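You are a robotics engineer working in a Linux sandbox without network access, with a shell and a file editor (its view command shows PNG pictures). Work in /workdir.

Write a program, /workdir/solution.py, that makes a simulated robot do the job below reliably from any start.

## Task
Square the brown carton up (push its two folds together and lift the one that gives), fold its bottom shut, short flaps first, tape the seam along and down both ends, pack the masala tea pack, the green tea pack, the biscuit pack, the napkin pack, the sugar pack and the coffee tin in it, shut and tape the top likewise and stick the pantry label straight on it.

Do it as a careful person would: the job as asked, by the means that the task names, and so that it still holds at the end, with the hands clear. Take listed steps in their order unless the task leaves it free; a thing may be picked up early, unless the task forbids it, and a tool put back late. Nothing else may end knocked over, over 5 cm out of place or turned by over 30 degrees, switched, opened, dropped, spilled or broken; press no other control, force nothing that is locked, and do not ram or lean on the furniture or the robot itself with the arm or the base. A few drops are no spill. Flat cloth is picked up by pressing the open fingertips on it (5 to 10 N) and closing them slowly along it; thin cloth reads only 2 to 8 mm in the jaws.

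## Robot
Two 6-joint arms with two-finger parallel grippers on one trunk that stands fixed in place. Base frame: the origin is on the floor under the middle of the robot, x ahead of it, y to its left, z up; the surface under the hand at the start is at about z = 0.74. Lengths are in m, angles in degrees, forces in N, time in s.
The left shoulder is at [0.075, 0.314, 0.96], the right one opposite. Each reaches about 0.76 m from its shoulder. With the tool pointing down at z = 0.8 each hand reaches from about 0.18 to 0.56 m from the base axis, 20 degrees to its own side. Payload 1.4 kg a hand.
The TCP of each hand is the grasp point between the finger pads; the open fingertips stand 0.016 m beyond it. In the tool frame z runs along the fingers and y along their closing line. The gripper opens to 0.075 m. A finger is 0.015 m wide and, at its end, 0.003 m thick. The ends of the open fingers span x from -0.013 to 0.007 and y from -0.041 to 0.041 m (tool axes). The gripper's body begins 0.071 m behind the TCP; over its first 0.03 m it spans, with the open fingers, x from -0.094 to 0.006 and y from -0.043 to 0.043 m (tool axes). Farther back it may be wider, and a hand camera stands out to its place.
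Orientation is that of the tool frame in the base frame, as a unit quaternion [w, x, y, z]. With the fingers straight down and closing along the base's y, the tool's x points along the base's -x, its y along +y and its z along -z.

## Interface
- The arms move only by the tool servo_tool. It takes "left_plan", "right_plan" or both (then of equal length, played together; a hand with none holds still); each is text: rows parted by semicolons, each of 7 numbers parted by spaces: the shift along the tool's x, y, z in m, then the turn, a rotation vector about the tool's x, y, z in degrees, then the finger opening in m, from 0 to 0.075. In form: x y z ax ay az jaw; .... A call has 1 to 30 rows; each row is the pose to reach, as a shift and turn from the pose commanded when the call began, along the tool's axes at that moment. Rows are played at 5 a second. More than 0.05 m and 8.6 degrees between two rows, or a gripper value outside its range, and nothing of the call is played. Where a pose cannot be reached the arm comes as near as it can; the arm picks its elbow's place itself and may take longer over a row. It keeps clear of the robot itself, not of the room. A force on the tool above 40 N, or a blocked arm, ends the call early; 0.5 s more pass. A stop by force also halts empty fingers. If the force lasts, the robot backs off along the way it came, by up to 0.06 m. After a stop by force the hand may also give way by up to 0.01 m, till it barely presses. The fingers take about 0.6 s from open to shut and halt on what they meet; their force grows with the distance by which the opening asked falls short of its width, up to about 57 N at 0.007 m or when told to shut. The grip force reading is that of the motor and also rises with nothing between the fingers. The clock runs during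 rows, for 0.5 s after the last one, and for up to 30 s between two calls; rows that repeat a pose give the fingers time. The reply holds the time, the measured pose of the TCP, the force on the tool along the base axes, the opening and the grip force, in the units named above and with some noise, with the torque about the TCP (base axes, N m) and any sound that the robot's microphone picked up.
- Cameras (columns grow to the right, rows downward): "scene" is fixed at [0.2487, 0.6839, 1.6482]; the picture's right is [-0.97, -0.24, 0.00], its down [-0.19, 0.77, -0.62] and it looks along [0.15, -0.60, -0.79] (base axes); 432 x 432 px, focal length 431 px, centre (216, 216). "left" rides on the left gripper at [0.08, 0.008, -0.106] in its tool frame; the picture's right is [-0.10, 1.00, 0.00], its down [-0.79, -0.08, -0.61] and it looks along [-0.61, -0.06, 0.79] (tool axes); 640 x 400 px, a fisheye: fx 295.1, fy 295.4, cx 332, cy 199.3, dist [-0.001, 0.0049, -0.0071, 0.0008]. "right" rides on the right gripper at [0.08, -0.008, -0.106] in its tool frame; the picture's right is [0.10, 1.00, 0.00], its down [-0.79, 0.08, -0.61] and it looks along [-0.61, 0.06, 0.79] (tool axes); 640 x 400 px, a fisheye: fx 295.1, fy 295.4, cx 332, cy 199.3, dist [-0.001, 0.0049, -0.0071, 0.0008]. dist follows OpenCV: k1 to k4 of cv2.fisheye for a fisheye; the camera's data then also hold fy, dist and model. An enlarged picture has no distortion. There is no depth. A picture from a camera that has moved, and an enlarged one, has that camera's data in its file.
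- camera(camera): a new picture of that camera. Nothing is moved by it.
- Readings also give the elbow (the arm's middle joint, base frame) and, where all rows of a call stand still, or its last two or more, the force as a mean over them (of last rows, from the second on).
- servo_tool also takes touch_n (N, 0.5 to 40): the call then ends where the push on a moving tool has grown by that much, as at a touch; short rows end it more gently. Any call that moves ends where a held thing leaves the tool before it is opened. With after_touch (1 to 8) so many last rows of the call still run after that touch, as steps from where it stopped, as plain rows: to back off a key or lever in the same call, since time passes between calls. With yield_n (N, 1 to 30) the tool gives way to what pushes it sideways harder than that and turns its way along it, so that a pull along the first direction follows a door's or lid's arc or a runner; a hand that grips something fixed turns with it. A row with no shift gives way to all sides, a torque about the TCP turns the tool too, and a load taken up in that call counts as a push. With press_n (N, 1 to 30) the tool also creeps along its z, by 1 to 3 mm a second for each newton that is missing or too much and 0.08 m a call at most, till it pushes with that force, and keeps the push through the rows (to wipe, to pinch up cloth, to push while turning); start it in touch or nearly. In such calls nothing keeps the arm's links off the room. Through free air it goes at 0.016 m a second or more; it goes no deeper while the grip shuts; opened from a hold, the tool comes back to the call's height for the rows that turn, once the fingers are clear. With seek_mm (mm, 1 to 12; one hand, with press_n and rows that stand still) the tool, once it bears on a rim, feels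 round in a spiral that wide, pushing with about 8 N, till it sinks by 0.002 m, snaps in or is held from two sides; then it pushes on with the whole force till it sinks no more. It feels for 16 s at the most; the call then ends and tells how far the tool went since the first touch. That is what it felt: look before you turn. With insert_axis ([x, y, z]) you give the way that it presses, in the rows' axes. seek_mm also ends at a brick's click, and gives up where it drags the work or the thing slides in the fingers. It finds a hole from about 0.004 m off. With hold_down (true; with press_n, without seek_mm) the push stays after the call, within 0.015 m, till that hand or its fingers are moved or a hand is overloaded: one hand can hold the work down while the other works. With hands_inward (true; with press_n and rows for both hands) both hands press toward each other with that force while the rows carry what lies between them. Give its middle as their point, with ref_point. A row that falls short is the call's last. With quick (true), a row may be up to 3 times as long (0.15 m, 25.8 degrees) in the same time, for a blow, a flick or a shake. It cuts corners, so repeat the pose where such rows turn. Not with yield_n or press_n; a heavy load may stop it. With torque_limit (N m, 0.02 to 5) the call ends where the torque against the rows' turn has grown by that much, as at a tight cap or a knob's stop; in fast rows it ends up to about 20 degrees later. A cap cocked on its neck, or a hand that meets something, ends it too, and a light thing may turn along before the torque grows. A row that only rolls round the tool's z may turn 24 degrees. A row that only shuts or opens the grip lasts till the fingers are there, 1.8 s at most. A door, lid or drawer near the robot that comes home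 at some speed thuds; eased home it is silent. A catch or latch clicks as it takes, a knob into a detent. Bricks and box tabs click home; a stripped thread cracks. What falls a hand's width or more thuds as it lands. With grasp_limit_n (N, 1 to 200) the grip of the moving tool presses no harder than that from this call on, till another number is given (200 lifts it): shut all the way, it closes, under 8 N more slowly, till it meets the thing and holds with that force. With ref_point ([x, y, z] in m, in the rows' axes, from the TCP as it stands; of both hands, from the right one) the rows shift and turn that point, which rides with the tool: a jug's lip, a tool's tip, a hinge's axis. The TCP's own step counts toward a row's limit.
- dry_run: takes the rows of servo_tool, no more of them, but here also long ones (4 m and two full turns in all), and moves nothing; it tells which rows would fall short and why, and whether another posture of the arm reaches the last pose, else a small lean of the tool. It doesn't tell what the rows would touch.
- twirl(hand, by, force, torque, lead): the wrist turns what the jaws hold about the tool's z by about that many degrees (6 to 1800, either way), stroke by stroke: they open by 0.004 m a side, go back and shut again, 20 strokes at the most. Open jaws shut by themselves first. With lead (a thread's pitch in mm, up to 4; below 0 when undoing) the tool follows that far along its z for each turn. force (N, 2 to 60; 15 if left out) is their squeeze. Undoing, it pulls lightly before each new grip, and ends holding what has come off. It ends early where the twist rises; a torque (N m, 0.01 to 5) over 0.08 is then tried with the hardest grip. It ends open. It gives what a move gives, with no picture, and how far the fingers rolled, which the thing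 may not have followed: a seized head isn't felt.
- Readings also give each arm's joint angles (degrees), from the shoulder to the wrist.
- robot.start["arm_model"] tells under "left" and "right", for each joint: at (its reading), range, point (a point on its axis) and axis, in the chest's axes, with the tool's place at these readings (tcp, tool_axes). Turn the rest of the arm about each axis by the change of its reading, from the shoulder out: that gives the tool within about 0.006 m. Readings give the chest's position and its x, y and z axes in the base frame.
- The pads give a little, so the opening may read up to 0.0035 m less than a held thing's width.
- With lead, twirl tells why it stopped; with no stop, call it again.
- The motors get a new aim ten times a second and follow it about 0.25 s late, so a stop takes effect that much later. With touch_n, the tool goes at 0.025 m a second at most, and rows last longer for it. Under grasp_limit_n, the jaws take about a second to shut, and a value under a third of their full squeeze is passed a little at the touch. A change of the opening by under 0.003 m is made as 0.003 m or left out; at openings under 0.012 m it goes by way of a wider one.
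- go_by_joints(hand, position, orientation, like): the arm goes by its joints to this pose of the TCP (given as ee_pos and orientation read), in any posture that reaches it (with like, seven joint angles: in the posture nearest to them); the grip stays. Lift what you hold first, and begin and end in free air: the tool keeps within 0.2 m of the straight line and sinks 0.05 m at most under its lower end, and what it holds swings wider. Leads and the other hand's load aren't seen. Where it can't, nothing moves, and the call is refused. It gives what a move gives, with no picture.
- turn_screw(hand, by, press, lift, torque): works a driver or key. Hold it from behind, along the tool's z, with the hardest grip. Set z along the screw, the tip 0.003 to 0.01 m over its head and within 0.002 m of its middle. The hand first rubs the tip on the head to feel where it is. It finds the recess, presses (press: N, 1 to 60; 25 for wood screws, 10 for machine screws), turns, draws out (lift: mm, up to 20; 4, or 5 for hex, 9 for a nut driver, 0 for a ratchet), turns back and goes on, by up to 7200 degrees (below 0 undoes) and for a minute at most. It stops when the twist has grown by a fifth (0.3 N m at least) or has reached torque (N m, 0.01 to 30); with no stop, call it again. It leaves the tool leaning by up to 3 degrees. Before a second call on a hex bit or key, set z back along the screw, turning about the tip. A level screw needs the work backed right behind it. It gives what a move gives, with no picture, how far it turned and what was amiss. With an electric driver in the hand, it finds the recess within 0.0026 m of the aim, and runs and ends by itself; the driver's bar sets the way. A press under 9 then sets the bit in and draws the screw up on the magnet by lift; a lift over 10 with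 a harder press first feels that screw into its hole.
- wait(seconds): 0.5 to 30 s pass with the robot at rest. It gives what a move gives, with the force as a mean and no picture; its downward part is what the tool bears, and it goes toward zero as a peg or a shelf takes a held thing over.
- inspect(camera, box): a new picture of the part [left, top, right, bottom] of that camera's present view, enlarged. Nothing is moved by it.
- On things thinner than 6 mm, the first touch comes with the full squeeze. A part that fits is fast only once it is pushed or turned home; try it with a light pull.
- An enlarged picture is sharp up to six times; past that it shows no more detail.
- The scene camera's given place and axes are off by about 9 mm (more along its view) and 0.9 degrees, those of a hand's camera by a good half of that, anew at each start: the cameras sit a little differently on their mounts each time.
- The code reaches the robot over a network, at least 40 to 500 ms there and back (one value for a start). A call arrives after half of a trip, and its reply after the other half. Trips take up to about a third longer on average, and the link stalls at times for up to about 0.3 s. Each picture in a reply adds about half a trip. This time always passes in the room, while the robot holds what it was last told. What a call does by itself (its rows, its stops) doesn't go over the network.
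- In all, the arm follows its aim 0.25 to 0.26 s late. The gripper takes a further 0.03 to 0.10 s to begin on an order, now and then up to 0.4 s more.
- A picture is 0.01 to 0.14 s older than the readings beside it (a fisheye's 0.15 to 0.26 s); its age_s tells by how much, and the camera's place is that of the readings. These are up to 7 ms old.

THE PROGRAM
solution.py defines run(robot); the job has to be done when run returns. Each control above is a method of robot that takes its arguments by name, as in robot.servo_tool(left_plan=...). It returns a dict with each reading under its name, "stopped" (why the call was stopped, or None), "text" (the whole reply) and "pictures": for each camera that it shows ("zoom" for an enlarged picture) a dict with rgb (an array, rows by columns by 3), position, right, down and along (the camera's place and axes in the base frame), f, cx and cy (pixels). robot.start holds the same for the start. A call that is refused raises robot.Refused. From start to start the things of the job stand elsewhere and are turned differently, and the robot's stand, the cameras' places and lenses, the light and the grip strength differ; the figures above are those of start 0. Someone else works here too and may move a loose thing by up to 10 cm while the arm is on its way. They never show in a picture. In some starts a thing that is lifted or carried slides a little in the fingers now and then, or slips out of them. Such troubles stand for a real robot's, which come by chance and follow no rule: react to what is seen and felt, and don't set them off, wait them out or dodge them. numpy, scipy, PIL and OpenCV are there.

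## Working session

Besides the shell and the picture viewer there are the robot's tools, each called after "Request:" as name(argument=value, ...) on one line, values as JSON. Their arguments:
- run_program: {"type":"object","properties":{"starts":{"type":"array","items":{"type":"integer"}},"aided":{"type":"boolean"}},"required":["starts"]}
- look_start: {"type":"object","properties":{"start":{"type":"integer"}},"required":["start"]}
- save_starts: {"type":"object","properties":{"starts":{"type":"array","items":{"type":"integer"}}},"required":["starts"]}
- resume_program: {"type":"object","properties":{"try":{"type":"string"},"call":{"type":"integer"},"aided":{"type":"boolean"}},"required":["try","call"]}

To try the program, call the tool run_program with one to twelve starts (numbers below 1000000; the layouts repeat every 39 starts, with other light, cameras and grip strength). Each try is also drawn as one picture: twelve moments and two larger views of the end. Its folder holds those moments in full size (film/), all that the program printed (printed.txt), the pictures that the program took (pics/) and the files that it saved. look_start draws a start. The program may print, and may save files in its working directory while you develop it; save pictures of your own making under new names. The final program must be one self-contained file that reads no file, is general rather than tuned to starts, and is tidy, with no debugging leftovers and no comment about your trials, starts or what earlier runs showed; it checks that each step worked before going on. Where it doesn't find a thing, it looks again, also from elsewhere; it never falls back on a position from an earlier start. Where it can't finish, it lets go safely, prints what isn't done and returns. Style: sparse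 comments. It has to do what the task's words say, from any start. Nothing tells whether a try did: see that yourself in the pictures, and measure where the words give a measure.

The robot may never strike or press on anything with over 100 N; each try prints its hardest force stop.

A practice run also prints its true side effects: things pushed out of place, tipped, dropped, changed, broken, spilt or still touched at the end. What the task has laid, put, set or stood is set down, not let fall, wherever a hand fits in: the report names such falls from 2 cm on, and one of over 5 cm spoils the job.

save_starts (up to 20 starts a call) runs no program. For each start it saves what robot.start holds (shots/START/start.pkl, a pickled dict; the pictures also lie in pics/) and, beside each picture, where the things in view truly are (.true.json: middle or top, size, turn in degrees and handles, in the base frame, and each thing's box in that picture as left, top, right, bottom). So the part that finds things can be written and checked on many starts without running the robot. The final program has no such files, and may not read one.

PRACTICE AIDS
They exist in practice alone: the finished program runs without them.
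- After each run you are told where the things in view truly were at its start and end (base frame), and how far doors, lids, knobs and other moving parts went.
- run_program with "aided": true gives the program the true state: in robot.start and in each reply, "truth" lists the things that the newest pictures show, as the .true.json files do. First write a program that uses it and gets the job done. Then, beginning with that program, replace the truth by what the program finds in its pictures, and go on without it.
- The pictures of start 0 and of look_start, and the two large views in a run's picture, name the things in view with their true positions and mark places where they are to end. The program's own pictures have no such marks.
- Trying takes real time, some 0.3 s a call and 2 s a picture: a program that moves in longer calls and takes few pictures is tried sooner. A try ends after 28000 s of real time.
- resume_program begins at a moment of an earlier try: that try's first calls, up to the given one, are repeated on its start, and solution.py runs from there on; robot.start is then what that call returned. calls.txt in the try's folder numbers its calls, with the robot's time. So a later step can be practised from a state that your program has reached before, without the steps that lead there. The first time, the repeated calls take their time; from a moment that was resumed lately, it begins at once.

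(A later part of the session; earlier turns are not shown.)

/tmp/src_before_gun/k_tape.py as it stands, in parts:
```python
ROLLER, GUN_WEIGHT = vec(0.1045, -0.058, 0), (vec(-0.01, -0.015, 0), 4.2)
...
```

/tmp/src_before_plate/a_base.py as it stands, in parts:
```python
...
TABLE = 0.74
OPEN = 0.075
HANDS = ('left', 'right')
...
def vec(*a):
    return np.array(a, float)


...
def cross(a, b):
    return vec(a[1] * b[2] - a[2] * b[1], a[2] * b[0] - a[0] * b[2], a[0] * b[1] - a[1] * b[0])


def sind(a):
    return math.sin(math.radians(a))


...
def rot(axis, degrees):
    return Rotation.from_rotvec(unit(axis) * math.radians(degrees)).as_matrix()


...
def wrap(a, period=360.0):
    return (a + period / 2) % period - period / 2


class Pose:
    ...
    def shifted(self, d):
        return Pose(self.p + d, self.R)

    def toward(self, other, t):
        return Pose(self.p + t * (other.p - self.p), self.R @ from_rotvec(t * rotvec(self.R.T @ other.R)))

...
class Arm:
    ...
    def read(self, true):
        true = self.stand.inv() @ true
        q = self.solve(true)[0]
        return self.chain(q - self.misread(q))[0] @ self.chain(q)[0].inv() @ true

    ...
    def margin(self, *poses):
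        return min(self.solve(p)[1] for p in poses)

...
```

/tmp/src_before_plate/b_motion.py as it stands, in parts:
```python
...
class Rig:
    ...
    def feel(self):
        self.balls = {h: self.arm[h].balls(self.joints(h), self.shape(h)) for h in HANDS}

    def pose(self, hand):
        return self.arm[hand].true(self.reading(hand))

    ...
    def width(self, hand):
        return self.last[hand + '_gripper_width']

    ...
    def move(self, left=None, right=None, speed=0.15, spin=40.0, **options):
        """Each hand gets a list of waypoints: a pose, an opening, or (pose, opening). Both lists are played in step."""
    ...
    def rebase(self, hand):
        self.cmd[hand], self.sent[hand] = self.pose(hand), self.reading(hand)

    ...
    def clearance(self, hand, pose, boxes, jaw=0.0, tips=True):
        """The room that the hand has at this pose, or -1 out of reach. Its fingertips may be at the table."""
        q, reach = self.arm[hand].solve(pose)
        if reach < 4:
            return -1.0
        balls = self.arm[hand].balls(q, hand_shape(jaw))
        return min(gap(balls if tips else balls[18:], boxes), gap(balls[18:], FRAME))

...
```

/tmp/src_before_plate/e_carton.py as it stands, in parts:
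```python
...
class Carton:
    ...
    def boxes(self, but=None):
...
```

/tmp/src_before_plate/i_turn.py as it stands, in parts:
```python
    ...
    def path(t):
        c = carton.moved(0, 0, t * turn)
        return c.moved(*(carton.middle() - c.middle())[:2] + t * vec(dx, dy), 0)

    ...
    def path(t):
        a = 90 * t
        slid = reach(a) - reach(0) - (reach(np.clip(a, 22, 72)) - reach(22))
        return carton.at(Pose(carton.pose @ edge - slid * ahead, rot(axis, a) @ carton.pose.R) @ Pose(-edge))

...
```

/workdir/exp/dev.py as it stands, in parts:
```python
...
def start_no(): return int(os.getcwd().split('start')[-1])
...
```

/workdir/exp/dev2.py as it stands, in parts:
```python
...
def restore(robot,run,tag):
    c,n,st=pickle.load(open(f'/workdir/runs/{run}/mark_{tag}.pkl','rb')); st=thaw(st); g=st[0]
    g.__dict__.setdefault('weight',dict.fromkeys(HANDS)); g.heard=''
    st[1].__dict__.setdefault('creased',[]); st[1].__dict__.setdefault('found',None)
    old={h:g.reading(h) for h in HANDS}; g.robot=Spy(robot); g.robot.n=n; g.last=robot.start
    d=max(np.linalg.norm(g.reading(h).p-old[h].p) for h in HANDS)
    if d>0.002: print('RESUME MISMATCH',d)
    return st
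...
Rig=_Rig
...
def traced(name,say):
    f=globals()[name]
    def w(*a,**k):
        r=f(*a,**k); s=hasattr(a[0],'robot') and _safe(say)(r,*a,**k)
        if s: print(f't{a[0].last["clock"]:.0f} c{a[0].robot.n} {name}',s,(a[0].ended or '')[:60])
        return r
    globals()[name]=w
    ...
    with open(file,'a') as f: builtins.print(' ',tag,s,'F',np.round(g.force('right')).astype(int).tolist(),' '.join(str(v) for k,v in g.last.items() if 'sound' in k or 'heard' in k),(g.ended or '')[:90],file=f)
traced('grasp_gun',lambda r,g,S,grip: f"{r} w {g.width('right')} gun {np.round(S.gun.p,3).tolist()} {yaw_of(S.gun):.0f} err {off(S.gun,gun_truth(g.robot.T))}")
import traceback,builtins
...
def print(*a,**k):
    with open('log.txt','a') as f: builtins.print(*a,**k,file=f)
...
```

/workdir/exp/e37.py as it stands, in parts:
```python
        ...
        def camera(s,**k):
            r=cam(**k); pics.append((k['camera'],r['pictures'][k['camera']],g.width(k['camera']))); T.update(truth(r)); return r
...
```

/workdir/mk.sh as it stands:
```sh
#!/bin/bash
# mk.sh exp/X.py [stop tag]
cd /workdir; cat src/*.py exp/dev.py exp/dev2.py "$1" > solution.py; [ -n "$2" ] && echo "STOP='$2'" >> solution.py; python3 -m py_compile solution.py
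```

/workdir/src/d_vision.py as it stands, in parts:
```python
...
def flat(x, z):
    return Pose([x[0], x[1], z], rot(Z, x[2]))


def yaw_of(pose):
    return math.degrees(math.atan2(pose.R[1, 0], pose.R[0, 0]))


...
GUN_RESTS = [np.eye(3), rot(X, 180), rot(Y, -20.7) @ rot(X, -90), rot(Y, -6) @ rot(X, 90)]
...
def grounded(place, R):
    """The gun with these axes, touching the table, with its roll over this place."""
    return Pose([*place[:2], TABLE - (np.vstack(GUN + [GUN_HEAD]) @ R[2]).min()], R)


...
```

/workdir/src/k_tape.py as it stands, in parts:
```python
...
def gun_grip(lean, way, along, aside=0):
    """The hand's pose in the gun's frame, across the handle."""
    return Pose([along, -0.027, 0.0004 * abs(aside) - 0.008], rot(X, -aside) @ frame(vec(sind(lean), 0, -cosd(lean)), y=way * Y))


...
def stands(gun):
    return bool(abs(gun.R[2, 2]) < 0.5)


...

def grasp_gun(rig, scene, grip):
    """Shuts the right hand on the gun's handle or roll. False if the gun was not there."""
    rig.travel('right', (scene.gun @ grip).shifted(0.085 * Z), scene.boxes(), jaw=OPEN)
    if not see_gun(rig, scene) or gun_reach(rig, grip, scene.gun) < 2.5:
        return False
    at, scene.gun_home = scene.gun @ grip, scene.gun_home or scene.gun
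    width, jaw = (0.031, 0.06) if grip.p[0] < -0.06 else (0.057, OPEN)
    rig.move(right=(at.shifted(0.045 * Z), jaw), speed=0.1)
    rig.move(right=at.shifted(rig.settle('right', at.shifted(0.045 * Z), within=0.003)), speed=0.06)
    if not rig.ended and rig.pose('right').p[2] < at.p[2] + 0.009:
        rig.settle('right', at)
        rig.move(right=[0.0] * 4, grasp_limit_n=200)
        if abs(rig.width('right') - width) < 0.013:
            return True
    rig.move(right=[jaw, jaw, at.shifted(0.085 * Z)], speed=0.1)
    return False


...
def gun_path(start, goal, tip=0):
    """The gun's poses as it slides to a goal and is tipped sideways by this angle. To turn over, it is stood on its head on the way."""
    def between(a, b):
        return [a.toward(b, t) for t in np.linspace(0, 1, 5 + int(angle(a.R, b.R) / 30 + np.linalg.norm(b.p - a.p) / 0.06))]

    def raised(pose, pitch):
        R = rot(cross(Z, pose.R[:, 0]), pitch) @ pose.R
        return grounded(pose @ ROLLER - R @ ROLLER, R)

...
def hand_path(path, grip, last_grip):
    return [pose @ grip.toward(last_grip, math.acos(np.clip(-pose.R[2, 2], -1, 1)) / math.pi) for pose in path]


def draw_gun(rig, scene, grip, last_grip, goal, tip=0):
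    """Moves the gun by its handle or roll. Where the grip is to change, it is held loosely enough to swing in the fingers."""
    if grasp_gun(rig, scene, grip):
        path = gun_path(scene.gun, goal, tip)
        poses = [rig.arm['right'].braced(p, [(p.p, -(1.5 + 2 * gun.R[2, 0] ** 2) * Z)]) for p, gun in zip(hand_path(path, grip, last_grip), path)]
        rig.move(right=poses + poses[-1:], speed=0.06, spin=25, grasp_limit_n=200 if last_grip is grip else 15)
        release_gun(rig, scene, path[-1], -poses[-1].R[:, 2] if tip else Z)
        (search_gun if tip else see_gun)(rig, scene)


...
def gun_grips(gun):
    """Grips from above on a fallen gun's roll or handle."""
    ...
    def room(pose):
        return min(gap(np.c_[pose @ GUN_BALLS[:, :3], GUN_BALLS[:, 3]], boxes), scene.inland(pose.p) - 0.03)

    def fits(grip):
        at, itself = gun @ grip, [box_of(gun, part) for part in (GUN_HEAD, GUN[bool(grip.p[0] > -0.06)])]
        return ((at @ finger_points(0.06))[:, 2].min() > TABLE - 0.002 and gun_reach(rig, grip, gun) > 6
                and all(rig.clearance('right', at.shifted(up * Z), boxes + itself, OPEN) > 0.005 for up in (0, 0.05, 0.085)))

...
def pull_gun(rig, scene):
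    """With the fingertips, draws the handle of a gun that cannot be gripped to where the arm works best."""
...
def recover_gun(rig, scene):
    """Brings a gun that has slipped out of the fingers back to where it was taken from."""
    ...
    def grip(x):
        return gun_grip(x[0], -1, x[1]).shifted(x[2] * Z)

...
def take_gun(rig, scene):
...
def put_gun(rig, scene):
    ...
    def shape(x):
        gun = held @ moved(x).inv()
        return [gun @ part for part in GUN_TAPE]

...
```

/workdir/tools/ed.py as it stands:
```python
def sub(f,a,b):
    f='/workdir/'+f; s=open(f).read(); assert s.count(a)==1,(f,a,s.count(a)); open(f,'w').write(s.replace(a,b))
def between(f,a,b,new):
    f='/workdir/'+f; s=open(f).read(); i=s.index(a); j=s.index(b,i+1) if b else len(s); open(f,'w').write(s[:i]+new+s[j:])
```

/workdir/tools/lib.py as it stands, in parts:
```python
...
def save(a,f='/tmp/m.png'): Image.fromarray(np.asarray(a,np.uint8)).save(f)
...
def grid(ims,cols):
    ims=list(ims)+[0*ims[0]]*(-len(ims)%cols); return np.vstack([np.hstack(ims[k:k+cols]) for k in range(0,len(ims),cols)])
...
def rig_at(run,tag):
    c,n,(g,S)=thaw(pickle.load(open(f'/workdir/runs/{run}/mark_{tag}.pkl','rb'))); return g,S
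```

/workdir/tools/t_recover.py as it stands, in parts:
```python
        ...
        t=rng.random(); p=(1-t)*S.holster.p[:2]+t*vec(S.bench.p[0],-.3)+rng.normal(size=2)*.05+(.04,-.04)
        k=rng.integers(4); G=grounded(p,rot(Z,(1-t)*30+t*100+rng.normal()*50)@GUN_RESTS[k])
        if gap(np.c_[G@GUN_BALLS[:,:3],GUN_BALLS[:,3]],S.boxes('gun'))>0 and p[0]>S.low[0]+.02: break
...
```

```bash
cd /workdir; python3 - <<'E'
import sys; sys.path.insert(0,'tools')
from ed import *
f='src/k_tape.py'
sub(f,"R = rot(cross(Z, pose.R[:, 0]), pitch) @ pose.R","R = rot(vec(0.25, 1, 0), -15 * sind(pitch) ** 2) @ rot(cross(Z, pose.R[:, 0]), pitch) @ pose.R")
sub(f,"    return [pose @ grip.toward(last_grip, math.acos(np.clip(-pose.R[2, 2], -1, 1)) / math.pi) for pose in path]",
"    return [pose @ grip.toward(last_grip, 0.5 + (min(k, 6) - min(len(path) - 1 - k, 6)) / 12) for k, pose in enumerate(path)]")
sub('tools/t_recover.py',"k=rng.integers(4);","k=rng.integers(4); k=1 if 'B' in sys.argv else k;")
E
python3 tools/t_recover.py 0 12 B > /tmp/o0 & python3 tools/t_recover.py 24 36 B; wait; cat /tmp/o0
```

```text
24 start55 B[ 0.51 -0.54]36: A A [ 0.49 -0.51] 32 holster [ 0.49 -0.51] 31 5
25 start56 B[ 0.55 -0.56]42: A A [ 0.54 -0.53] 31 holster [ 0.53 -0.53] 29 5
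26 start105 B[ 0.34 -0.42]131: B A A [ 0.54 -0.57] 32 holster [ 0.54 -0.57] 32 4
27 start106 B[ 0.49 -0.35]122: B B A A [ 0.56 -0.5 ] 40 holster [ 0.56 -0.5 ] 40 19
28 start110 B[ 0.41 -0.4 ]104: A [ 0.47 -0.59] 18 holster [ 0.47 -0.61] 16 0
29 start112 B[ 0.57 -0.59]37: B A A [ 0.53 -0.55] 34 holster [ 0.54 -0.55] 35 11
30 start97 B[ 0.41 -0.55]32: A A [ 0.34 -0.51] 10 holster [ 0.33 -0.51] 9 5
31 start98 B[ 0.43 -0.33]132: A A [ 0.58 -0.46] 43 holster [ 0.58 -0.47] 45 0
32 start120 B[ 0.55 -0.4 ]9: B A A [ 0.5  -0.37] 51 holster [ 0.49 -0.37] 51 11
33 start126 B[ 0.44 -0.44]147: B A [ 0.43 -0.51] 40 holster [ 0.44 -0.5 ] 25 5
34 start130 B[ 0.51 -0.35]62: A A [ 0.53 -0.44] 43 holster [ 0.53 -0.44] 43 6
35 start131 B[ 0.53 -0.45]126: B B A A [ 0.51 -0.55] 34 holster [ 0.51 -0.55] 35 5
bad 0
0 start40 B[ 0.49 -0.34]48: A A [ 0.52 -0.39] 41 holster [ 0.53 -0.39] 46 7
1 start41 B[ 0.45 -0.43]111: B A A [ 0.39 -0.53] 10 holster [ 0.39 -0.53] 10 10
2 start45 B[ 0.45 -0.39]138: B A A [ 0.47 -0.34] 47 holster [ 0.47 -0.34] 46 9
3 start47 B[ 0.48 -0.45]13: A A [ 0.6  -0.44] 38 holster [ 0.59 -0.44] 38 3
4 start50 B[ 0.41 -0.27]14: B B B B B A A [ 0.53 -0.47] 33 holster [ 0.54 -0.47] 36 60
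5 start55 B[ 0.36 -0.39]143: B A [ 0.46 -0.52] 43 holster [ 0.49 -0.51] 31 6
6 start56 B[ 0.58 -0.57]4: B B B B B B B B B A [ 0.46 -0.5 ] 51 holster [ 0.53 -0.53] 29 103
7 start105 B[ 0.48 -0.45]51: A A [ 0.54 -0.57] 33 holster [ 0.54 -0.57] 32 6
8 start106 B[ 0.46 -0.54]-63: B B B B B B B B B B [ 0.55 -0.48] 33 holster [ 0.56 -0.5 ] 40 101
9 start110 B[ 0.42 -0.46]148: B B B B B B B B B B [ 0.48 -0.61] 14 holster [ 0.47 -0.61] 16 113
10 start112 B[ 0.38 -0.39]84: A A [ 0.54 -0.55] 34 holster [ 0.54 -0.55] 35 0
11 start97 B[ 0.44 -0.46]24: A A [ 0.33 -0.51] 10 holster [ 0.33 -0.51] 9 5
bad 3
```

```bash
cd /workdir; python3 - <<'E'
import sys; sys.path.insert(0,'tools')
from ed import *
f='src/k_tape.py'
between(f,"    def cost(end):","def pull_gun(",'''    def free(poses):
        return all(rig.clearance('right', pose, boxes, OPEN) > 0.005 for pose in poses[::-1])

    def cost(end):
        if end.R[2, 2] < -0.5:
            return np.linalg.norm(end @ ROLLER - handy) + abs(wrap(yaw_of(end) - 90)) / 2000
        far = max(np.linalg.norm((end @ (-0.13 * X) - rig.arm['right'].base)[:2]) - 0.45, 0)
        return np.linalg.norm(end.p - home.p) + abs(wrap(yaw_of(end) - yaw_of(home))) / 400 + 4 * far * (gun.R[2, 2] < 0.5) - 9 * (end.R[2, 2] > 0.5)

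    face_down, handy, options = gun.R[2, 2] < -0.5, vec(0.36, -0.36, TABLE), []
    kept = [(grip, grip) for grip in gun_grips(gun) if fits(grip)]
    swung = [(grip, gun_grip(lean, np.sign(grip.R[1, 1]), grip.p[0])) for grip, _ in kept for lean in (30, 15, 45)
             if face_down and grip.p[0] < -0.13 and abs(grip.R[1, 1]) > 0.99 and grip.R[0, 2] > -0.1]
    swung = [pair for pair in swung if free(hand_path(gun_path(gun, home), *pair)[:8])]
    way = vec(*((handy - 0.1 * Y if face_down else home.p) - gun.p)[:2], wrap((90 if face_down else yaw_of(home)) - yaw_of(gun)))
    for step in [way] + [way * random.random() + random.normal(size=3) * (0.06, 0.06, 40) * random.uniform(0.2, 1.5) for _ in range(400)]:
        goal = Pose(gun.p + step * (1, 1, 0), rot(Z, step[2]) @ gun.R)
        options.append((goal, kept, goal, 0))
        if stands(gun):
            tip = math.copysign(42, -gun.R[2, 1])
            options.append((gun_path(goal, goal, 90 * np.sign(tip))[-1], kept, goal, tip))
        if swung:
            R = rot(Z, random.uniform(0, 360))
            goal = grounded(handy + 0.06 * random.normal(size=3) - R @ ROLLER, R)
            options.append((goal, swung, goal, 0))
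    for end, pairs, goal, tip in sorted(options, key=lambda option: cost(option[0])):
        path = gun_path(gun, goal, tip)
        for grip, last_grip in pairs if all(room(pose) > min(room(gun) - 0.003, 0.006) for pose in [end] + path) else ():
            poses = hand_path(path, grip, last_grip)
            if free(poses + [poses[-1].shifted(0.085 * (-poses[-1].R[:, 2] if tip else Z))]):
                return grip, last_grip, goal, tip
    return None


''')
E
python3 tools/t_recover.py 0 16 B > /tmp/o0 & python3 tools/t_recover.py 24 40 B; wait; cat /tmp/o0
```

```text
24 start55 B[ 0.51 -0.54]36: A A [ 0.49 -0.51] 32 holster [ 0.49 -0.51] 31 0
25 start56 B[ 0.55 -0.56]42: A A [ 0.54 -0.53] 31 holster [ 0.53 -0.53] 29 0
26 start105 B[ 0.34 -0.42]131: B B A A [ 0.54 -0.57] 30 holster [ 0.54 -0.57] 32 1
27 start106 B[ 0.49 -0.35]122: B A A [ 0.56 -0.5 ] 40 holster [ 0.56 -0.5 ] 40 0
28 start110 B[ 0.41 -0.4 ]104: A A [ 0.47 -0.61] 17 holster [ 0.47 -0.61] 16 0
29 start112 B[ 0.57 -0.59]37: B A A [ 0.53 -0.55] 34 holster [ 0.54 -0.55] 35 0
30 start97 B[ 0.41 -0.55]32: A A [ 0.34 -0.51] 10 holster [ 0.33 -0.51] 9 0
31 start98 B[ 0.43 -0.33]132: A A [ 0.58 -0.46] 43 holster [ 0.58 -0.47] 45 0
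32 start120 B[ 0.55 -0.4 ]9: B A A [ 0.5  -0.37] 51 holster [ 0.49 -0.37] 51 0
33 start126 B[ 0.44 -0.44]147: B A A [ 0.44 -0.5 ] 24 holster [ 0.44 -0.5 ] 25 0
34 start130 B[ 0.51 -0.35]62: A A [ 0.53 -0.44] 43 holster [ 0.53 -0.44] 43 0
35 start131 B[ 0.53 -0.45]126: B A A [ 0.51 -0.55] 34 holster [ 0.51 -0.55] 35 0
36 start140 B[ 0.54 -0.45]99: B A A [ 0.54 -0.42] 48 holster [ 0.54 -0.42] 49 0
37 start141 B[ 0.42 -0.45]127: B A A [ 0.55 -0.44] 42 holster [ 0.55 -0.44] 43 0
38 start40 B[ 0.52 -0.37]86: A A [ 0.53 -0.38] 45 holster [ 0.53 -0.39] 46 0
39 start41 B[ 0.42 -0.44]7: B A A [ 0.38 -0.52] 14 holster [ 0.39 -0.53] 10 0
bad 0
0 start40 B[ 0.49 -0.34]48: B B B B B B A A [ 0.53 -0.39] 45 holster [ 0.53 -0.39] 46 2
1 start41 B[ 0.45 -0.43]111: B B A A [ 0.39 -0.53] 10 holster [ 0.39 -0.53] 10 0
2 start45 B[ 0.45 -0.39]138: B B B B B B B B B B [ 0.46 -0.44] 109 holster [ 0.47 -0.34] 46 1
3 start47 B[ 0.48 -0.45]13: A A [ 0.6  -0.44] 38 holster [ 0.59 -0.44] 38 0
4 start50 B[ 0.41 -0.27]14: B A A [ 0.54 -0.47] 32 holster [ 0.54 -0.47] 36 0
5 start55 B[ 0.36 -0.39]143: B B A A [ 0.49 -0.52] 29 holster [ 0.49 -0.51] 31 1
6 start56 B[ 0.58 -0.57]4: B A A [ 0.53 -0.53] 28 holster [ 0.53 -0.53] 29 1
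7 start105 B[ 0.48 -0.45]51: A A [ 0.54 -0.57] 33 holster [ 0.54 -0.57] 32 0
8 start106 B[ 0.46 -0.54]-63: B A A [ 0.56 -0.5 ] 40 holster [ 0.56 -0.5 ] 40 0
9 start110 B[ 0.42 -0.46]148: B A A [ 0.48 -0.61] 14 holster [ 0.47 -0.61] 16 0
10 start112 B[ 0.38 -0.39]84: A A [ 0.54 -0.55] 34 holster [ 0.54 -0.55] 35 0
11 start97 B[ 0.44 -0.46]24: A A [ 0.33 -0.51] 10 holster [ 0.33 -0.51] 9 0
12 start98 B[ 0.61 -0.43]128: pull B A A [ 0.58 -0.47] 46 holster [ 0.58 -0.47] 45 1
13 start120 B[ 0.26 -0.3 ]156: B B B B B B B B B B [ 0.46 -0.4 ] 121 holster [ 0.49 -0.37] 51 1
14 start126 B[ 0.36 -0.45]71: A A [ 0.44 -0.5 ] 26 holster [ 0.44 -0.5 ] 25 0
15 start130 B[ 0.52 -0.45]98: B A A [ 0.53 -0.44] 44 holster [ 0.53 -0.44] 43 0
bad 2
```

```bash
cd /workdir; cat > /tmp/dbg.py <<'E'
import sys,time; sys.path.insert(0,'/workdir/tools')
from lib import *
for run,p,yaw in (('104_start45',(.46,-.44),109),('109_start120',(.46,-.4),121),('104_start40',(.46,-.44),90)):
    g,S=rig_at(run,'half'); G=grounded(vec(*p,0),rot(Z,yaw)@GUN_RESTS[1]); b=S.boxes('gun'); print(run,S.low,S.bench.p,S.label.p,G@ROLLER)
    for grip in gun_grips(G):
        if grip.p[0]<-.13 and abs(grip.R[1,1])>.99 and grip.R[0,2]>-.1:
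            for lean in (15,45):
                H=hand_path(gun_path(G,S.holster),grip,gun_grip(lean,np.sign(grip.R[1,1]),-.145))[:8]
                print(round(math.degrees(math.asin(grip.R[0,2]))),int(grip.R[1,1]),lean,[int(g.arm['right'].margin(h)) for h in H],[int(1000*g.clearance('right',h,b,OPEN)) for h in H])
E
python3 /tmp/dbg.py
```

```text
104_start45 [ 0.255 -0.466] [ 0.355 -0.03   0.74 ] [ 0.682 -0.245  0.815] [ 0.371 -0.36   0.767]
15 -1 15 [-27, -26, -24, -21, -15, -4, 11, 11] [-1000, -1000, -1000, -1000, -1000, -1000, 141, 145]
15 -1 45 [-27, -26, -23, -18, -11, 1, 20, 20] [-1000, -1000, -1000, -1000, -1000, -1000, 116, 129]
15 1 15 [-77, -63, -31, -3, 8, 15, 18, 15] [-1000, -1000, -1000, -1000, 158, 170, 158, 162]
15 1 45 [-77, -53, -13, 8, 18, 24, 24, 21] [-1000, -1000, -1000, 152, 163, 171, 146, 158]
0 -1 15 [-23, -23, -21, -17, -11, 0, 15, 15] [-1000, -1000, -1000, -1000, -1000, -1000, 129, 143]
0 -1 45 [-23, -22, -20, -15, -7, 5, 25, 23] [-1000, -1000, -1000, -1000, -1000, 154, 103, 115]
0 1 15 [-14, -9, 6, 13, 18, 22, 21, 18] [-1000, -1000, 153, 153, 163, 172, 156, 160]
0 1 45 [-14, 0, 16, 23, 28, 30, 26, 23] [-1000, -1000, 152, 156, 168, 170, 127, 141]
30 -1 15 [-53, -37, -29, -26, -20, -9, 6, 6] [-1000, -1000, -1000, -1000, -1000, -1000, 143, 148]
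30 -1 45 [-53, -30, -27, -23, -15, -2, 15, 15] [-1000, -1000, -1000, -1000, -1000, -1000, 129, 143]
30 1 15 [-140, -116, -74, -17, -2, 9, 15, 11] [-1000, -1000, -1000, -1000, -1000, 166, 161, 165]
30 1 45 [-140, -107, -57, -11, 8, 18, 21, 18] [-1000, -1000, -1000, -1000, 158, 171, 156, 160]
109_start120 [ 0.19  -0.447] [ 0.35 -0.03  0.74] [ 0.687 -0.222  0.815] [ 0.356 -0.34   0.767]
15 -1 15 [-29, -28, -27, -23, -17, -7, 9, 9] [-1000, -1000, -1000, -1000, -1000, -1000, 110, 114]
15 -1 45 [-29, -28, -25, -21, -14, -1, 19, 19] [-1000, -1000, -1000, -1000, -1000, -1000, 97, 108]
15 1 15 [-84, -69, -35, -3, 9, 16, 18, 15] [-1000, -1000, -1000, -1000, 160, 171, 146, 150]
15 1 45 [-84, -59, -16, 9, 19, 25, 25, 22] [-1000, -1000, -1000, 154, 165, 168, 131, 138]
0 -1 15 [-26, -25, -23, -20, -14, -2, 14, 14] [-1000, -1000, -1000, -1000, -1000, -1000, 108, 111]
0 -1 45 [-26, -25, -22, -18, -11, 2, 24, 23] [-1000, -1000, -1000, -1000, -1000, -1000, 83, 97]
0 1 15 [-18, -12, 6, 14, 19, 23, 22, 18] [-1000, -1000, 156, 155, 165, 171, 138, 146]
0 1 45 [-18, -2, 17, 24, 30, 32, 28, 24] [-1000, -1000, 154, 158, 170, 154, 123, 131]
30 -1 15 [-59, -41, -31, -28, -22, -12, 4, 4] [-1000, -1000, -1000, -1000, -1000, -1000, 114, 119]
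30 -1 45 [-59, -32, -29, -25, -17, -5, 14, 14] [-1000, -1000, -1000, -1000, -1000, -1000, 108, 111]
30 1 15 [-151, -126, -81, -20, -2, 9, 14, 11] [-1000, -1000, -1000, -1000, -1000, 168, 144, 153]
30 1 45 [-151, -116, -63, -12, 9, 19, 22, 18] [-1000, -1000, -1000, -1000, 160, 172, 138, 146]
104_start40 [ 0.322 -0.465] [ 0.422 -0.03   0.74 ] [ 0.803 -0.234  0.815] [ 0.402 -0.336  0.767]
15 -1 15 [-8, -7, -4, 0, 8, 21, 24, 21] [-1000, -1000, -1000, -1000, 169, 171, 136, 148]
15 -1 45 [-8, -6, -2, 3, 13, 27, 23, 20] [-1000, -1000, -1000, -1000, 170, 159, 107, 119]
15 1 15 [-6, 2, 7, 13, 18, 22, 24, 20] [-1000, -1000, 151, 152, 162, 171, 170, 171]
15 1 45 [-6, 7, 14, 20, 24, 26, 23, 20] [-1000, 101, 151, 154, 166, 171, 148, 162]
0 -1 15 [-3, -2, 0, 5, 13, 25, 24, 21] [-1000, -1000, -1000, 163, 170, 166, 121, 134]
0 -1 45 [-3, -1, 1, 8, 17, 28, 22, 19] [-1000, -1000, -1000, 165, 170, 147, 94, 106]
0 1 15 [31, 24, 22, 23, 24, 25, 24, 21] [40, 109, 151, 156, 166, 171, 165, 171]
0 1 45 [31, 27, 27, 28, 29, 27, 22, 19] [40, 109, 152, 158, 169, 168, 129, 144]
30 -1 15 [-16, -13, -10, -5, 2, 15, 23, 20] [-1000, -1000, -1000, -1000, -1000, 171, 150, 163]
30 -1 45 [-16, -12, -8, -1, 8, 23, 24, 21] [-1000, -1000, -1000, -1000, 169, 171, 121, 134]
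30 1 15 [-55, -38, -9, 2, 11, 18, 23, 20] [-1000, -1000, -1000, -1000, 157, 169, 168, 171]
30 1 45 [-55, -30, -4, 10, 18, 23, 24, 21] [-1000, -1000, -1000, 151, 162, 171, 165, 171]
```

```bash
cd /workdir; python3 - <<'E'
import sys; sys.path.insert(0,'tools')
from ed import *
f='src/k_tape.py'
sub(f,"and grip.R[0, 2] > -0.1]","and grip.R[0, 2] > sind(10 - lean)]")
sub(f,"abs(wrap(yaw_of(end) - 90)) / 2000","abs(wrap(yaw_of(end) - 70)) / 600")
sub(f,"wrap((90 if face_down","wrap((70 if face_down")
E
python3 tools/t_recover.py 0 60 B | awk 'NF>17 || /bad/' > /tmp/o0 & python3 tools/t_recover.py 60 200; wait; cat /tmp/o0 | awk '{n=0; for(i=1;i<=NF;i++) if($i=="B")n++; if(n>1||/bad/)print}'
```

```text
63 start56 C[ 0.61 -0.52]131: FAILED [ 0.61 -0.52] 131 holster [ 0.53 -0.53] 29 1
bad 1
bad 0
```

```bash
cd /workdir; cat > exp/rec.py <<'E'
def run(robot):
    n=start_no(); tag,h={161:('half',(.539,-.478,48)),126:('flaps',(.445,-.505,25)),163:('flaps',(.564,-.445,48)),121:('flaps',(.565,-.528,33))}[n]
    g,S=restore(robot,f'111_start{n}',tag)
    for k in HANDS: g.rebase(k); g.jaw[k]=OPEN
    g.feel(); S.holster=S.gun_home=flat(h,.769); S.gun=None
    try:
        recover_gun(g,S); take_gun(g,S); put_gun(g,S)
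    except Failed as e: print('FAILED',e)
    builtins.print(open('log.txt').read())
E
./mk.sh exp/rec.py; grep -n "" runs/111_start161/trace.txt | awk -F: '{print $2}' | awk '$1>=530 && $1<=545' | cut -c1-80;  awk '$1>=421 && $1<=428' runs/111_start126/trace.txt | cut -c1-80; awk '$1>=429 && $1<=437' runs/111_start163/trace.txt | cut -c1-80; awk '$1>=407 && $1<=414' runs/111_start121/trace.txt | cut -c1-80
```

```text
530 t1083 tape_once>take_gun r[500,-556,817]F[-5,6,-4]w22 M [0.357, -0.033, 0.87
531 t1088 tape_once>travel r[474,-455,1029]F[4,-4,-2]w22 M [0.357, -0.033, 0.875
532 t1092 tape_once>travel r[392,-358,1129]F[0,-1,0]w0 M [0.357, -0.033, 0.875] 
535 t1095 put_gun>release_gun r[386,-358,1189]F[-1,1,-2]w75 M [0.357, -0.033, 0.
536 t1098 rest>travel l[311,459,1008]F[0,0,-1]w75 M [0.357, -0.033, 0.875] rv [1
537 t1101 rest>travel r[311,-459,1015]F[-1,2,-2]w75 M [0.357, -0.033, 0.875] rv 
538 t1106 look_round>travel r[400,18,1083]F[-2,-2,-2]w75 M [0.357, -0.033, 0.875
540 t1108 look_round>travel r[230,-240,1022]F[1,2,2]w75 M [0.357, -0.033, 0.876]
542 t1112 look_round>travel r[239,-430,1089]F[0,2,-3]w75 M [0.357, -0.033, 0.875
544 t1115 look_round>travel r[308,-459,1010]F[1,-2,1]w75 M [0.357, -0.033, 0.875
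422 t950 put_gun>travel r[466,-445,1011]F[1,0,0]w0 M [0.358, 0.03, 0.876] rv [-4
423 t955 put_gun>travel r[394,-567,844]F[0,0,0]w0 M [0.358, 0.03, 0.876] rv [-4,
424 t958 put_gun>release_gun r[377,-563,905]F[1,-2,-2]w75 M [0.358, 0.03, 0.876]
425 t962 rest>travel r[309,-461,1009]F[1,-1,1]w75 M [0.358, 0.03, 0.876] rv [-4,
426 t967 look_round>travel r[403,20,1081]F[-4,-5,-4]w75 M [0.358, 0.03, 0.876] r
428 t970 look_round>travel r[229,-240,1019]F[2,0,2]w75 M [0.358, 0.03, 0.876] rv
429 t904 tape_once>take_gun r[528,-523,817]F[-1,1,-4]w22 M [0.363, -0.031, 0.876
430 t910 tape_once>travel r[502,-440,1013]F[4,-4,-2]w22 M [0.363, -0.031, 0.876]
431 t914 tape_once>travel r[432,-358,1128]F[0,0,-1]w0 M [0.363, -0.031, 0.876] r
434 t917 put_gun>release_gun r[427,-359,1191]F[-1,2,-1]w75 M [0.363, -0.031, 0.8
435 t920 rest>travel l[309,457,1007]F[-1,-4,-2]w75 M [0.363, -0.031, 0.876] rv [
436 t923 rest>travel r[313,-459,1015]F[2,-1,2]w75 M [0.363, -0.031, 0.875] rv [-
437 t928 look_round>travel r[400,19,1080]F[2,1,3]w75 M [0.363, -0.031, 0.876] rv
407 t829 tape_once>take_gun r[512,-596,817]F[-2,2,-4]w22 M [0.405, -0.028, 0.876
408 t834 tape_once>travel r[525,-466,1009]F[5,-5,-2]w22 M [0.405, -0.028, 0.876]
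409 t839 tape_once>travel r[476,-358,1133]F[1,-1,0]w0 M [0.405, -0.028, 0.876] r
412 t842 put_gun>release_gun r[469,-359,1192]F[-2,1,-3]w75 M [0.405, -0.028, 0.8
413 t844 rest>travel l[309,458,1007]F[-1,-2,-2]w75 M [0.406, -0.028, 0.876] rv [
414 t847 rest>travel r[313,-460,1014]F[2,-2,3]w75 M [0.405, -0.028, 0.876] rv [-
```

Request:
resume_program(try="111_start163", call=436, aided=true)

```text
start 163: the program ran to its end; ended at 1017 s after 38 calls; force stops 0; side effects: st gun on the floor; picture: runs/112_start163/film.png
truly, at the start (base frame, m): brown carton middle [0.378, -0.097, 0.742], turned -73.0 degrees; masala tea pack middle [0.404, 0.111, 0.76], turned 122.0 degrees; brown carton inside top [0.335, -0.11, 0.828], turned -73.0 degrees; green tea pack middle [0.396, 0.308, 0.76], turned 169.0 degrees; biscuit pack middle [0.583, 0.265, 0.755], turned 131.0 degrees; napkin pack middle [0.372, 0.204, 0.753], turned 176.0 degrees; sugar pack middle [0.578, 0.092, 0.757], turned 97.0 degrees; coffee tin middle [0.5, 0.155, 0.76], turned 43.0 degrees; pantry label middle [0.776, -0.249, 0.815], turned -121.0 degrees; brown carton front bottom flap middle [0.288, -0.124, 0.742], turned to 0.0 degrees (shut 90.0, open 0.0); brown carton back wall middle [0.427, -0.259, 0.752], turned to 178.0 degrees (shut 90.0, open 0.0); brown carton back bottom flap middle [0.337, -0.286, 0.752], turned to 0.0 degrees (shut 90.0, open 0.0); brown carton left wall middle [0.366, -0.058, 0.749], turned to 2.0 degrees (shut 90.0, open 0.0); brown carton left bottom flap middle [0.28, -0.084, 0.749], turned to 0.0 degrees (shut 90.0, open 0.0); brown carton front top flap middle [0.468, -0.069, 0.742], turned to 0.0 degrees (shut 90.0, open 0.0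); brown carton back top flap middle [0.517, -0.232, 0.752], turned to 0.0 degrees (shut 90.0, open 0.0)
truly, at the end (base frame, m): brown carton middle [0.277, -0.044, 0.876], turned -81.0 degrees; masala tea pack middle [0.286, 0.297, 0.76], turned -90.0 degrees; brown carton inside top [0.363, -0.03, 0.921], turned -81.0 degrees; green tea pack middle [0.396, 0.308, 0.76], turned 169.0 degrees; biscuit pack middle [0.583, 0.265, 0.755], turned 131.0 degrees; napkin pack middle [0.372, 0.204, 0.753], turned 176.0 degrees; sugar pack middle [0.596, 0.124, 0.757], turned 120.0 degrees; coffee tin middle [0.5, 0.155, 0.76], turned 43.0 degrees; pantry label middle [0.776, -0.249, 0.815], turned -121.0 degrees; brown carton right bottom flap middle [0.377, -0.114, 0.923], turned to 90.9 degrees (shut 90.0, open 0.0); brown carton right wall middle [0.384, -0.157, 0.876], turned to 89.2 degrees (shut 90.0, open 0.0); brown carton front bottom flap middle [0.32, -0.037, 0.927], turned to 90.2 degrees (shut 90.0, open 0.0); brown carton right top flap middle [0.384, -0.157, 0.787], turned to -0.0 degrees (shut 90.0, open 0.0); brown carton back bottom flap middle [0.407, -0.026, 0.927], turned to 90.3 degrees (shut 90.0, open 0.0); brown carton front top flap middle [0.277, -0.044, 0.783], turned to 0.1 degrees (shut 90.0, open 0.0); brown carton left bottom flap middle [0.349, 0.051, 0.922], turned to 91.4 degrees (shut 90.0, open 0.0)
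truly, parts that move: brown carton front bottom flap turns from 90 (shut) to 0 (open) degrees: 0 at the start, 0 to 90.3 on the way, 90.2 at the end; brown carton back wall turns from 90 (shut) to 0 (open) degrees: 178 at the start, 45 to 178 on the way, 90.8 at the end; brown carton back bottom flap turns from 90 (shut) to 0 (open) degrees: 0 at the start, -14.1 to 90.3 on the way, 90.3 at the end; brown carton left wall turns from 90 (shut) to 0 (open) degrees: 2 at the start, 2 to 135 on the way, 89.2 at the end; brown carton left bottom flap turns from 90 (shut) to 0 (open) degrees: 0 at the start, 0 to 150.3 on the way, 91.4 at the end; brown carton front top flap turns from 90 (shut) to 0 (open) degrees: 0 at the start, -0.2 to 1.6 on the way, 0.1 at the end; brown carton back top flap turns from 90 (shut) to 0 (open) degrees: 0 at the start, 0 to 3.7 on the way, 1 at the end; brown carton left top flap turns from 90 (shut) to 0 (open) degrees: 0 at the start, 0 to 4.2 on the way, 0.9 at the end
RESUME MISMATCH 0.41779778601615397
t938 c316 search_gun B mid [0.445, -0.487, 0.767] 115 q0.85 truth [0.453, -0.486, 0.767] yaw 115.0 tilt 176 handle [0.477, -0.578, 0.761] 
t938 c316 plan_recovery B -> [0.377, -0.459] 51 tip 0 grip -0.145 aside 165 
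t952 c324 grasp_gun True w 0.0218 gun [0.436, -0.436, 0.767] 116 err [7, 21] 0.6 
FAILED the tape gun was not found
```

```bash
cd /workdir; cut -c1-90 runs/112_start163/trace.txt | head -24; ls runs/112_start163/film; python3 - <<'E'
import sys; sys.path.insert(0,'tools')
from lib import *
F=sorted(glob.glob('runs/112_start163/film/*'))
ims=[np.array(Image.open(f).convert('RGB')) for f in F]; print([i.shape for i in ims][:3])
save(grid([cv2.resize(i[60:260,180:400],(330,300)) for i in ims if i.shape[0]==432][:12],6))
E
```

```text
309 t928 look_round>travel r[399,17,1078]F[2,2,3]w75 M [0.363, -0.031, 0.876] rv [-7, 90, 
311 t931 look_round>travel r[228,-240,1019]F[3,2,2]w75 M [0.363, -0.032, 0.875] rv [-7, 90
313 t935 look_round>travel r[237,-431,1085]F[-1,2,-4]w75 M [0.363, -0.031, 0.874] rv [-7, 
315 t938 look_round>travel r[307,-461,1008]F[1,-2,2]w75 M [0.363, -0.031, 0.876] rv [-7, 9
317 t944 grasp_gun>travel r[469,-595,840]F[-8,4,-1]w75 M [0.363, -0.031, 0.875] rv [-7, 90
318 t945 grasp_gun>travel r[475,-593,844]F[-2,1,0]w75 M [0.363, -0.031, 0.875] rv [-7, 90,
320 t947 draw_gun>grasp_gun r[474,-577,799]F[-5,3,1]w60 M [0.363, -0.031, 0.875] rv [-7, 9
321 t948 grasp_gun>settle r[474,-577,802]F[-2,1,-1]w60 M [0.363, -0.031, 0.875] rv [-7, 90
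322 t949 draw_gun>grasp_gun r[476,-579,764]F[0,0,1]w60 M [0.363, -0.031, 0.875] rv [-7, 90
323 t950 grasp_gun>settle r[474,-577,759]F[-1,0,0]w60 M [0.363, -0.031, 0.875] rv [-7, 90,
324 t952 draw_gun>grasp_gun r[473,-577,758]F[1,-1,1]w22 M [0.363, -0.031, 0.875] rv [-7, 9
325 t958 recover_gun>draw_gun r[391,-473,980]F[2,-2,-2]w22 M [0.363, -0.031, 0.875] rv [-7
326 t964 recover_gun>draw_gun r[341,-365,1016]F[-2,1,-6]w22 M [0.363, -0.031, 0.876] rv [-
327 t970 recover_gun>draw_gun r[351,-471,977]F[-1,1,-4]w22 M [0.363, -0.031, 0.875] rv [-7
328 t976 recover_gun>draw_gun r[310,-589,766]F[1,1,2]w22 M [0.363, -0.031, 0.875] rv [-7, 
329 t979 draw_gun>release_gun r[308,-587,842]F[1,-1,-2]w72 M [0.363, -0.031, 0.875] rv [-7
331 t983 rest>travel r[311,-458,1007]F[2,-3,2]w72 M [0.363, -0.031, 0.877] rv [-8, 89, 7] 
332 t988 look_round>travel r[403,22,1078]F[-2,-1,-1]w72 M [0.363, -0.031, 0.876] rv [-7, 9
334 t991 look_round>travel r[234,-235,1018]F[3,1,2]w72 M [0.363, -0.032, 0.875] rv [-7, 90
336 t994 look_round>travel r[242,-426,1085]F[1,2,-3]w72 M [0.363, -0.031, 0.875] rv [-8, 8
338 t997 look_round>travel r[312,-457,1009]F[0,2,0]w72 M [0.363, -0.031, 0.875] rv [-8, 89
340 t1004 overview>travel r[412,-27,1046]F[-4,-2,-3]w72 M [0.363, -0.031, 0.875] rv [-7, 9
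342 t1009 rest>travel r[313,-455,1007]F[-1,2,-1]w72 M [0.363, -0.031, 0.875] rv [-7, 90, 7
343 t1013 look_round>travel r[253,42,1107]F[2,1,2]w72 M [0.363, -0.031, 0.875] rv [-7, 90,
00_0s.png
01_42s.png
02_74s.png
03_109s.png
04_166s.png
05_242s.png
06_302s.png
07_442s.png
08_616s.png
09_806s.png
10_894s.png
11_1017s.png
[(400, 640, 3), (400, 640, 3), (400, 640, 3)]Traceback (most recent call last):
  File "<stdin>", line 5, in <module>
  File "/workdir/tools/lib.py", line 45, in grid
    ims=list(ims)+[0*ims[0]]*(-len(ims)%cols); return np.vstack([np.hstack(ims[k:k+cols]) for k in range(0,len(ims),cols)])
                     ~~~^^^
IndexError: list index out of range
```

View /tmp/m.png

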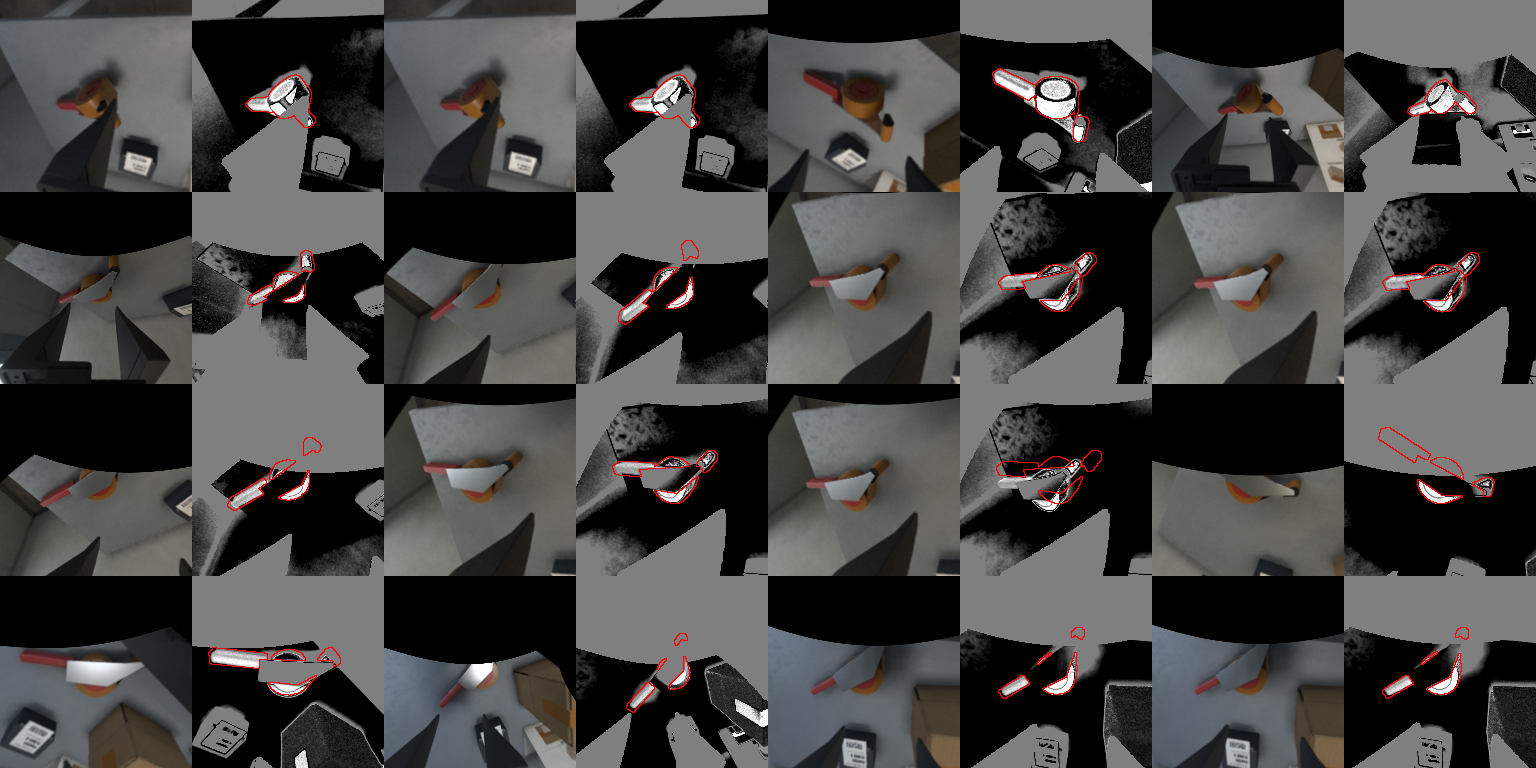

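```bash
cd /workdir; cat >> exp/rec.py <<'E'
_p2=Rig.play
def _watch(g,rows,**k):
    r=_p2(g,rows,**k)
    if any(s.name=='draw_gun' for s in traceback.extract_stack()[-3:]):
        g.robot.camera(camera='scene'); g.robot.camera(camera='right'); t=g.robot.now.get('red tape gun')
        print(' ',np.round(g.pose('right').p,3),g.width('right'),g.last['right_grasp_force'],t and {k:t[k] for k in t if k in('centre','yaw','tilt')})
    return r
Rig.play=_watch
E
python3 - <<'E'
import sys; sys.path.insert(0,'tools')
from ed import *
f='src/k_tape.py'
sub(f,"def grasp_gun(rig, scene, grip):","def grasp_gun(rig, scene, grip, squeeze=200):")
sub(f,"rig.move(right=[0.0] * 4, grasp_limit_n=200)","rig.move(right=[0.0] * 6, grasp_limit_n=squeeze)")
sub(f,"    if grasp_gun(rig, scene, grip):\n        path","    if grasp_gun(rig, scene, grip, 200 if last_grip is grip else 12):\n        path")
sub(f,", grasp_limit_n=200 if last_grip is grip else 15)",")")
sub('exp/dev2.py',"traced('grasp_gun',lambda r,g,S,grip:","traced('grasp_gun',lambda r,g,S,grip,*a:")
E
./mk.sh exp/rec.py
```

```text
(no output)
```

Request:
resume_program(try="111_start163", call=436, aided=true)

```text
start 163: the program ran to its end; ended at 1068 s after 75 calls; force stops 0; side effects: st gun on the floor; picture: runs/113_start163/film.png
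truly, at the start (base frame, m): brown carton middle [0.378, -0.097, 0.742], turned -73.0 degrees; masala tea pack middle [0.404, 0.111, 0.76], turned 122.0 degrees; brown carton inside top [0.335, -0.11, 0.828], turned -73.0 degrees; green tea pack middle [0.396, 0.308, 0.76], turned 169.0 degrees; biscuit pack middle [0.583, 0.265, 0.755], turned 131.0 degrees; napkin pack middle [0.372, 0.204, 0.753], turned 176.0 degrees; sugar pack middle [0.578, 0.092, 0.757], turned 97.0 degrees; coffee tin middle [0.5, 0.155, 0.76], turned 43.0 degrees; pantry label middle [0.776, -0.249, 0.815], turned -121.0 degrees; brown carton front bottom flap middle [0.288, -0.124, 0.742], turned to 0.0 degrees (shut 90.0, open 0.0); brown carton back wall middle [0.427, -0.259, 0.752], turned to 178.0 degrees (shut 90.0, open 0.0); brown carton back bottom flap middle [0.337, -0.286, 0.752], turned to 0.0 degrees (shut 90.0, open 0.0); brown carton left wall middle [0.366, -0.058, 0.749], turned to 2.0 degrees (shut 90.0, open 0.0); brown carton left bottom flap middle [0.28, -0.084, 0.749], turned to 0.0 degrees (shut 90.0, open 0.0); brown carton front top flap middle [0.468, -0.069, 0.742], turned to 0.0 degrees (shut 90.0, open 0.0); brown carton back top flap middle [0.517, -0.232, 0.752], turned to 0.0 degrees (shut 90.0, open 0.0)
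truly, at the end (base frame, m): brown carton middle [0.277, -0.044, 0.876], turned -81.0 degrees; masala tea pack middle [0.286, 0.297, 0.76], turned -90.0 degrees; brown carton inside top [0.363, -0.03, 0.921], turned -81.0 degrees; green tea pack middle [0.396, 0.308, 0.76], turned 169.0 degrees; biscuit pack middle [0.583, 0.265, 0.755], turned 131.0 degrees; napkin pack middle [0.372, 0.204, 0.753], turned 176.0 degrees; sugar pack middle [0.596, 0.124, 0.757], turned 120.0 degrees; coffee tin middle [0.5, 0.155, 0.76], turned 43.0 degrees; pantry label middle [0.776, -0.249, 0.815], turned -121.0 degrees; brown carton right bottom flap middle [0.377, -0.114, 0.923], turned to 90.9 degrees (shut 90.0, open 0.0); brown carton right wall middle [0.384, -0.157, 0.876], turned to 89.2 degrees (shut 90.0, open 0.0); brown carton front bottom flap middle [0.32, -0.037, 0.927], turned to 90.2 degrees (shut 90.0, open 0.0); brown carton right top flap middle [0.384, -0.157, 0.787], turned to -0.0 degrees (shut 90.0, open 0.0); brown carton back bottom flap middle [0.407, -0.026, 0.927], turned to 90.3 degrees (shut 90.0, open 0.0); brown carton front top flap middle [0.277, -0.044, 0.783], turned to 0.1 degrees (shut 90.0, open 0.0); brown carton left bottom flap middle [0.349, 0.051, 0.922], turned to 91.4 degrees (shut 90.0, open 0.0)
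truly, parts that move: brown carton front bottom flap turns from 90 (shut) to 0 (open) degrees: 0 at the start, 0 to 90.2 on the way, 90.2 at the end; brown carton back wall turns from 90 (shut) to 0 (open) degrees: 178 at the start, 90.8 to 178 on the way, 90.8 at the end; brown carton back bottom flap turns from 90 (shut) to 0 (open) degrees: 0 at the start, 0 to 90.3 on the way, 90.3 at the end; brown carton left wall turns from 90 (shut) to 0 (open) degrees: 2 at the start, 2 to 89.2 on the way, 89.2 at the end; brown carton left bottom flap turns from 90 (shut) to 0 (open) degrees: 0 at the start, 0 to 91.4 on the way, 91.4 at the end; brown carton front top flap turns from 90 (shut) to 0 (open) degrees: 0 at the start, 0 to 0.1 on the way, 0.1 at the end; brown carton back top flap turns from 90 (shut) to 0 (open) degrees: 0 at the start, 0 to 1 on the way, 1 at the end; brown carton left top flap turns from 90 (shut) to 0 (open) degrees: 0.9 at the start, 0.9 to 0.9 on the way, 0.9 at the end
RESUME MISMATCH 0.41779778601615397
t938 c316 search_gun B mid [0.445, -0.487, 0.767] 115 q0.85 truth [0.453, -0.486, 0.767] yaw 115.0 tilt 176 handle [0.477, -0.578, 0.761] 
t938 c316 plan_recovery B -> [0.377, -0.459] 51 tip 0 grip -0.145 aside 165 
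t952 c324 grasp_gun False w 0.0601 gun [0.436, -0.433, 0.767] 115 err [7, 23] -0.1 
t952 c324 plan_recovery B -> [0.377, -0.459] 51 tip 0 grip -0.145 aside 165 
t965 c333 grasp_gun True w 0.0221 gun [0.438, -0.44, 0.767] 115 err [9, 16] 0.5 
STOP c334 ['recover_gun', 'draw_gun', 'move'] stopped in row 10 (right hand): the held thing left the tool; the commanded pose is now the measured one [[-34, 49, 66, 49, 98, 30]]
  [ 0.475 -0.579  0.842] 0.0046 0.1 {'centre': [0.451, -0.488, 0.767], 'yaw': 117.0, 'tilt': 176}
t988 c347 search_gun B mid [0.443, -0.488, 0.767] 117 q0.84 truth [0.451, -0.488, 0.767] yaw 117.0 tilt 176 handle [0.479, -0.579, 0.761] 
t988 c347 plan_recovery B -> [0.377, -0.459] 51 tip 0 grip -0.145 aside 165 
t1003 c353 grasp_gun True w 0.0221 gun [0.434, -0.439, 0.767] 118 err [7, 20] 0.6 
  [ 0.392 -0.481  0.983] 0.0221 16.2 {'centre': [0.398, -0.429, 0.89], 'yaw': 106.0, 'tilt': 117}
  [ 0.337 -0.371  1.018] 0.0218 16.2 {'centre': [0.328, -0.35, 0.913], 'yaw': 166.0, 'tilt': 101}
  [ 0.352 -0.476  0.981] 0.0218 16.0 {'centre': [0.343, -0.503, 0.877], 'yaw': -93.0, 'tilt': 107}
  [ 0.309 -0.588  0.766] 0.0225 10.0 {'centre': [0.227, -0.665, 0.765], 'yaw': -130.0, 'tilt': 176}
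FAILED the tape gun was not found
```

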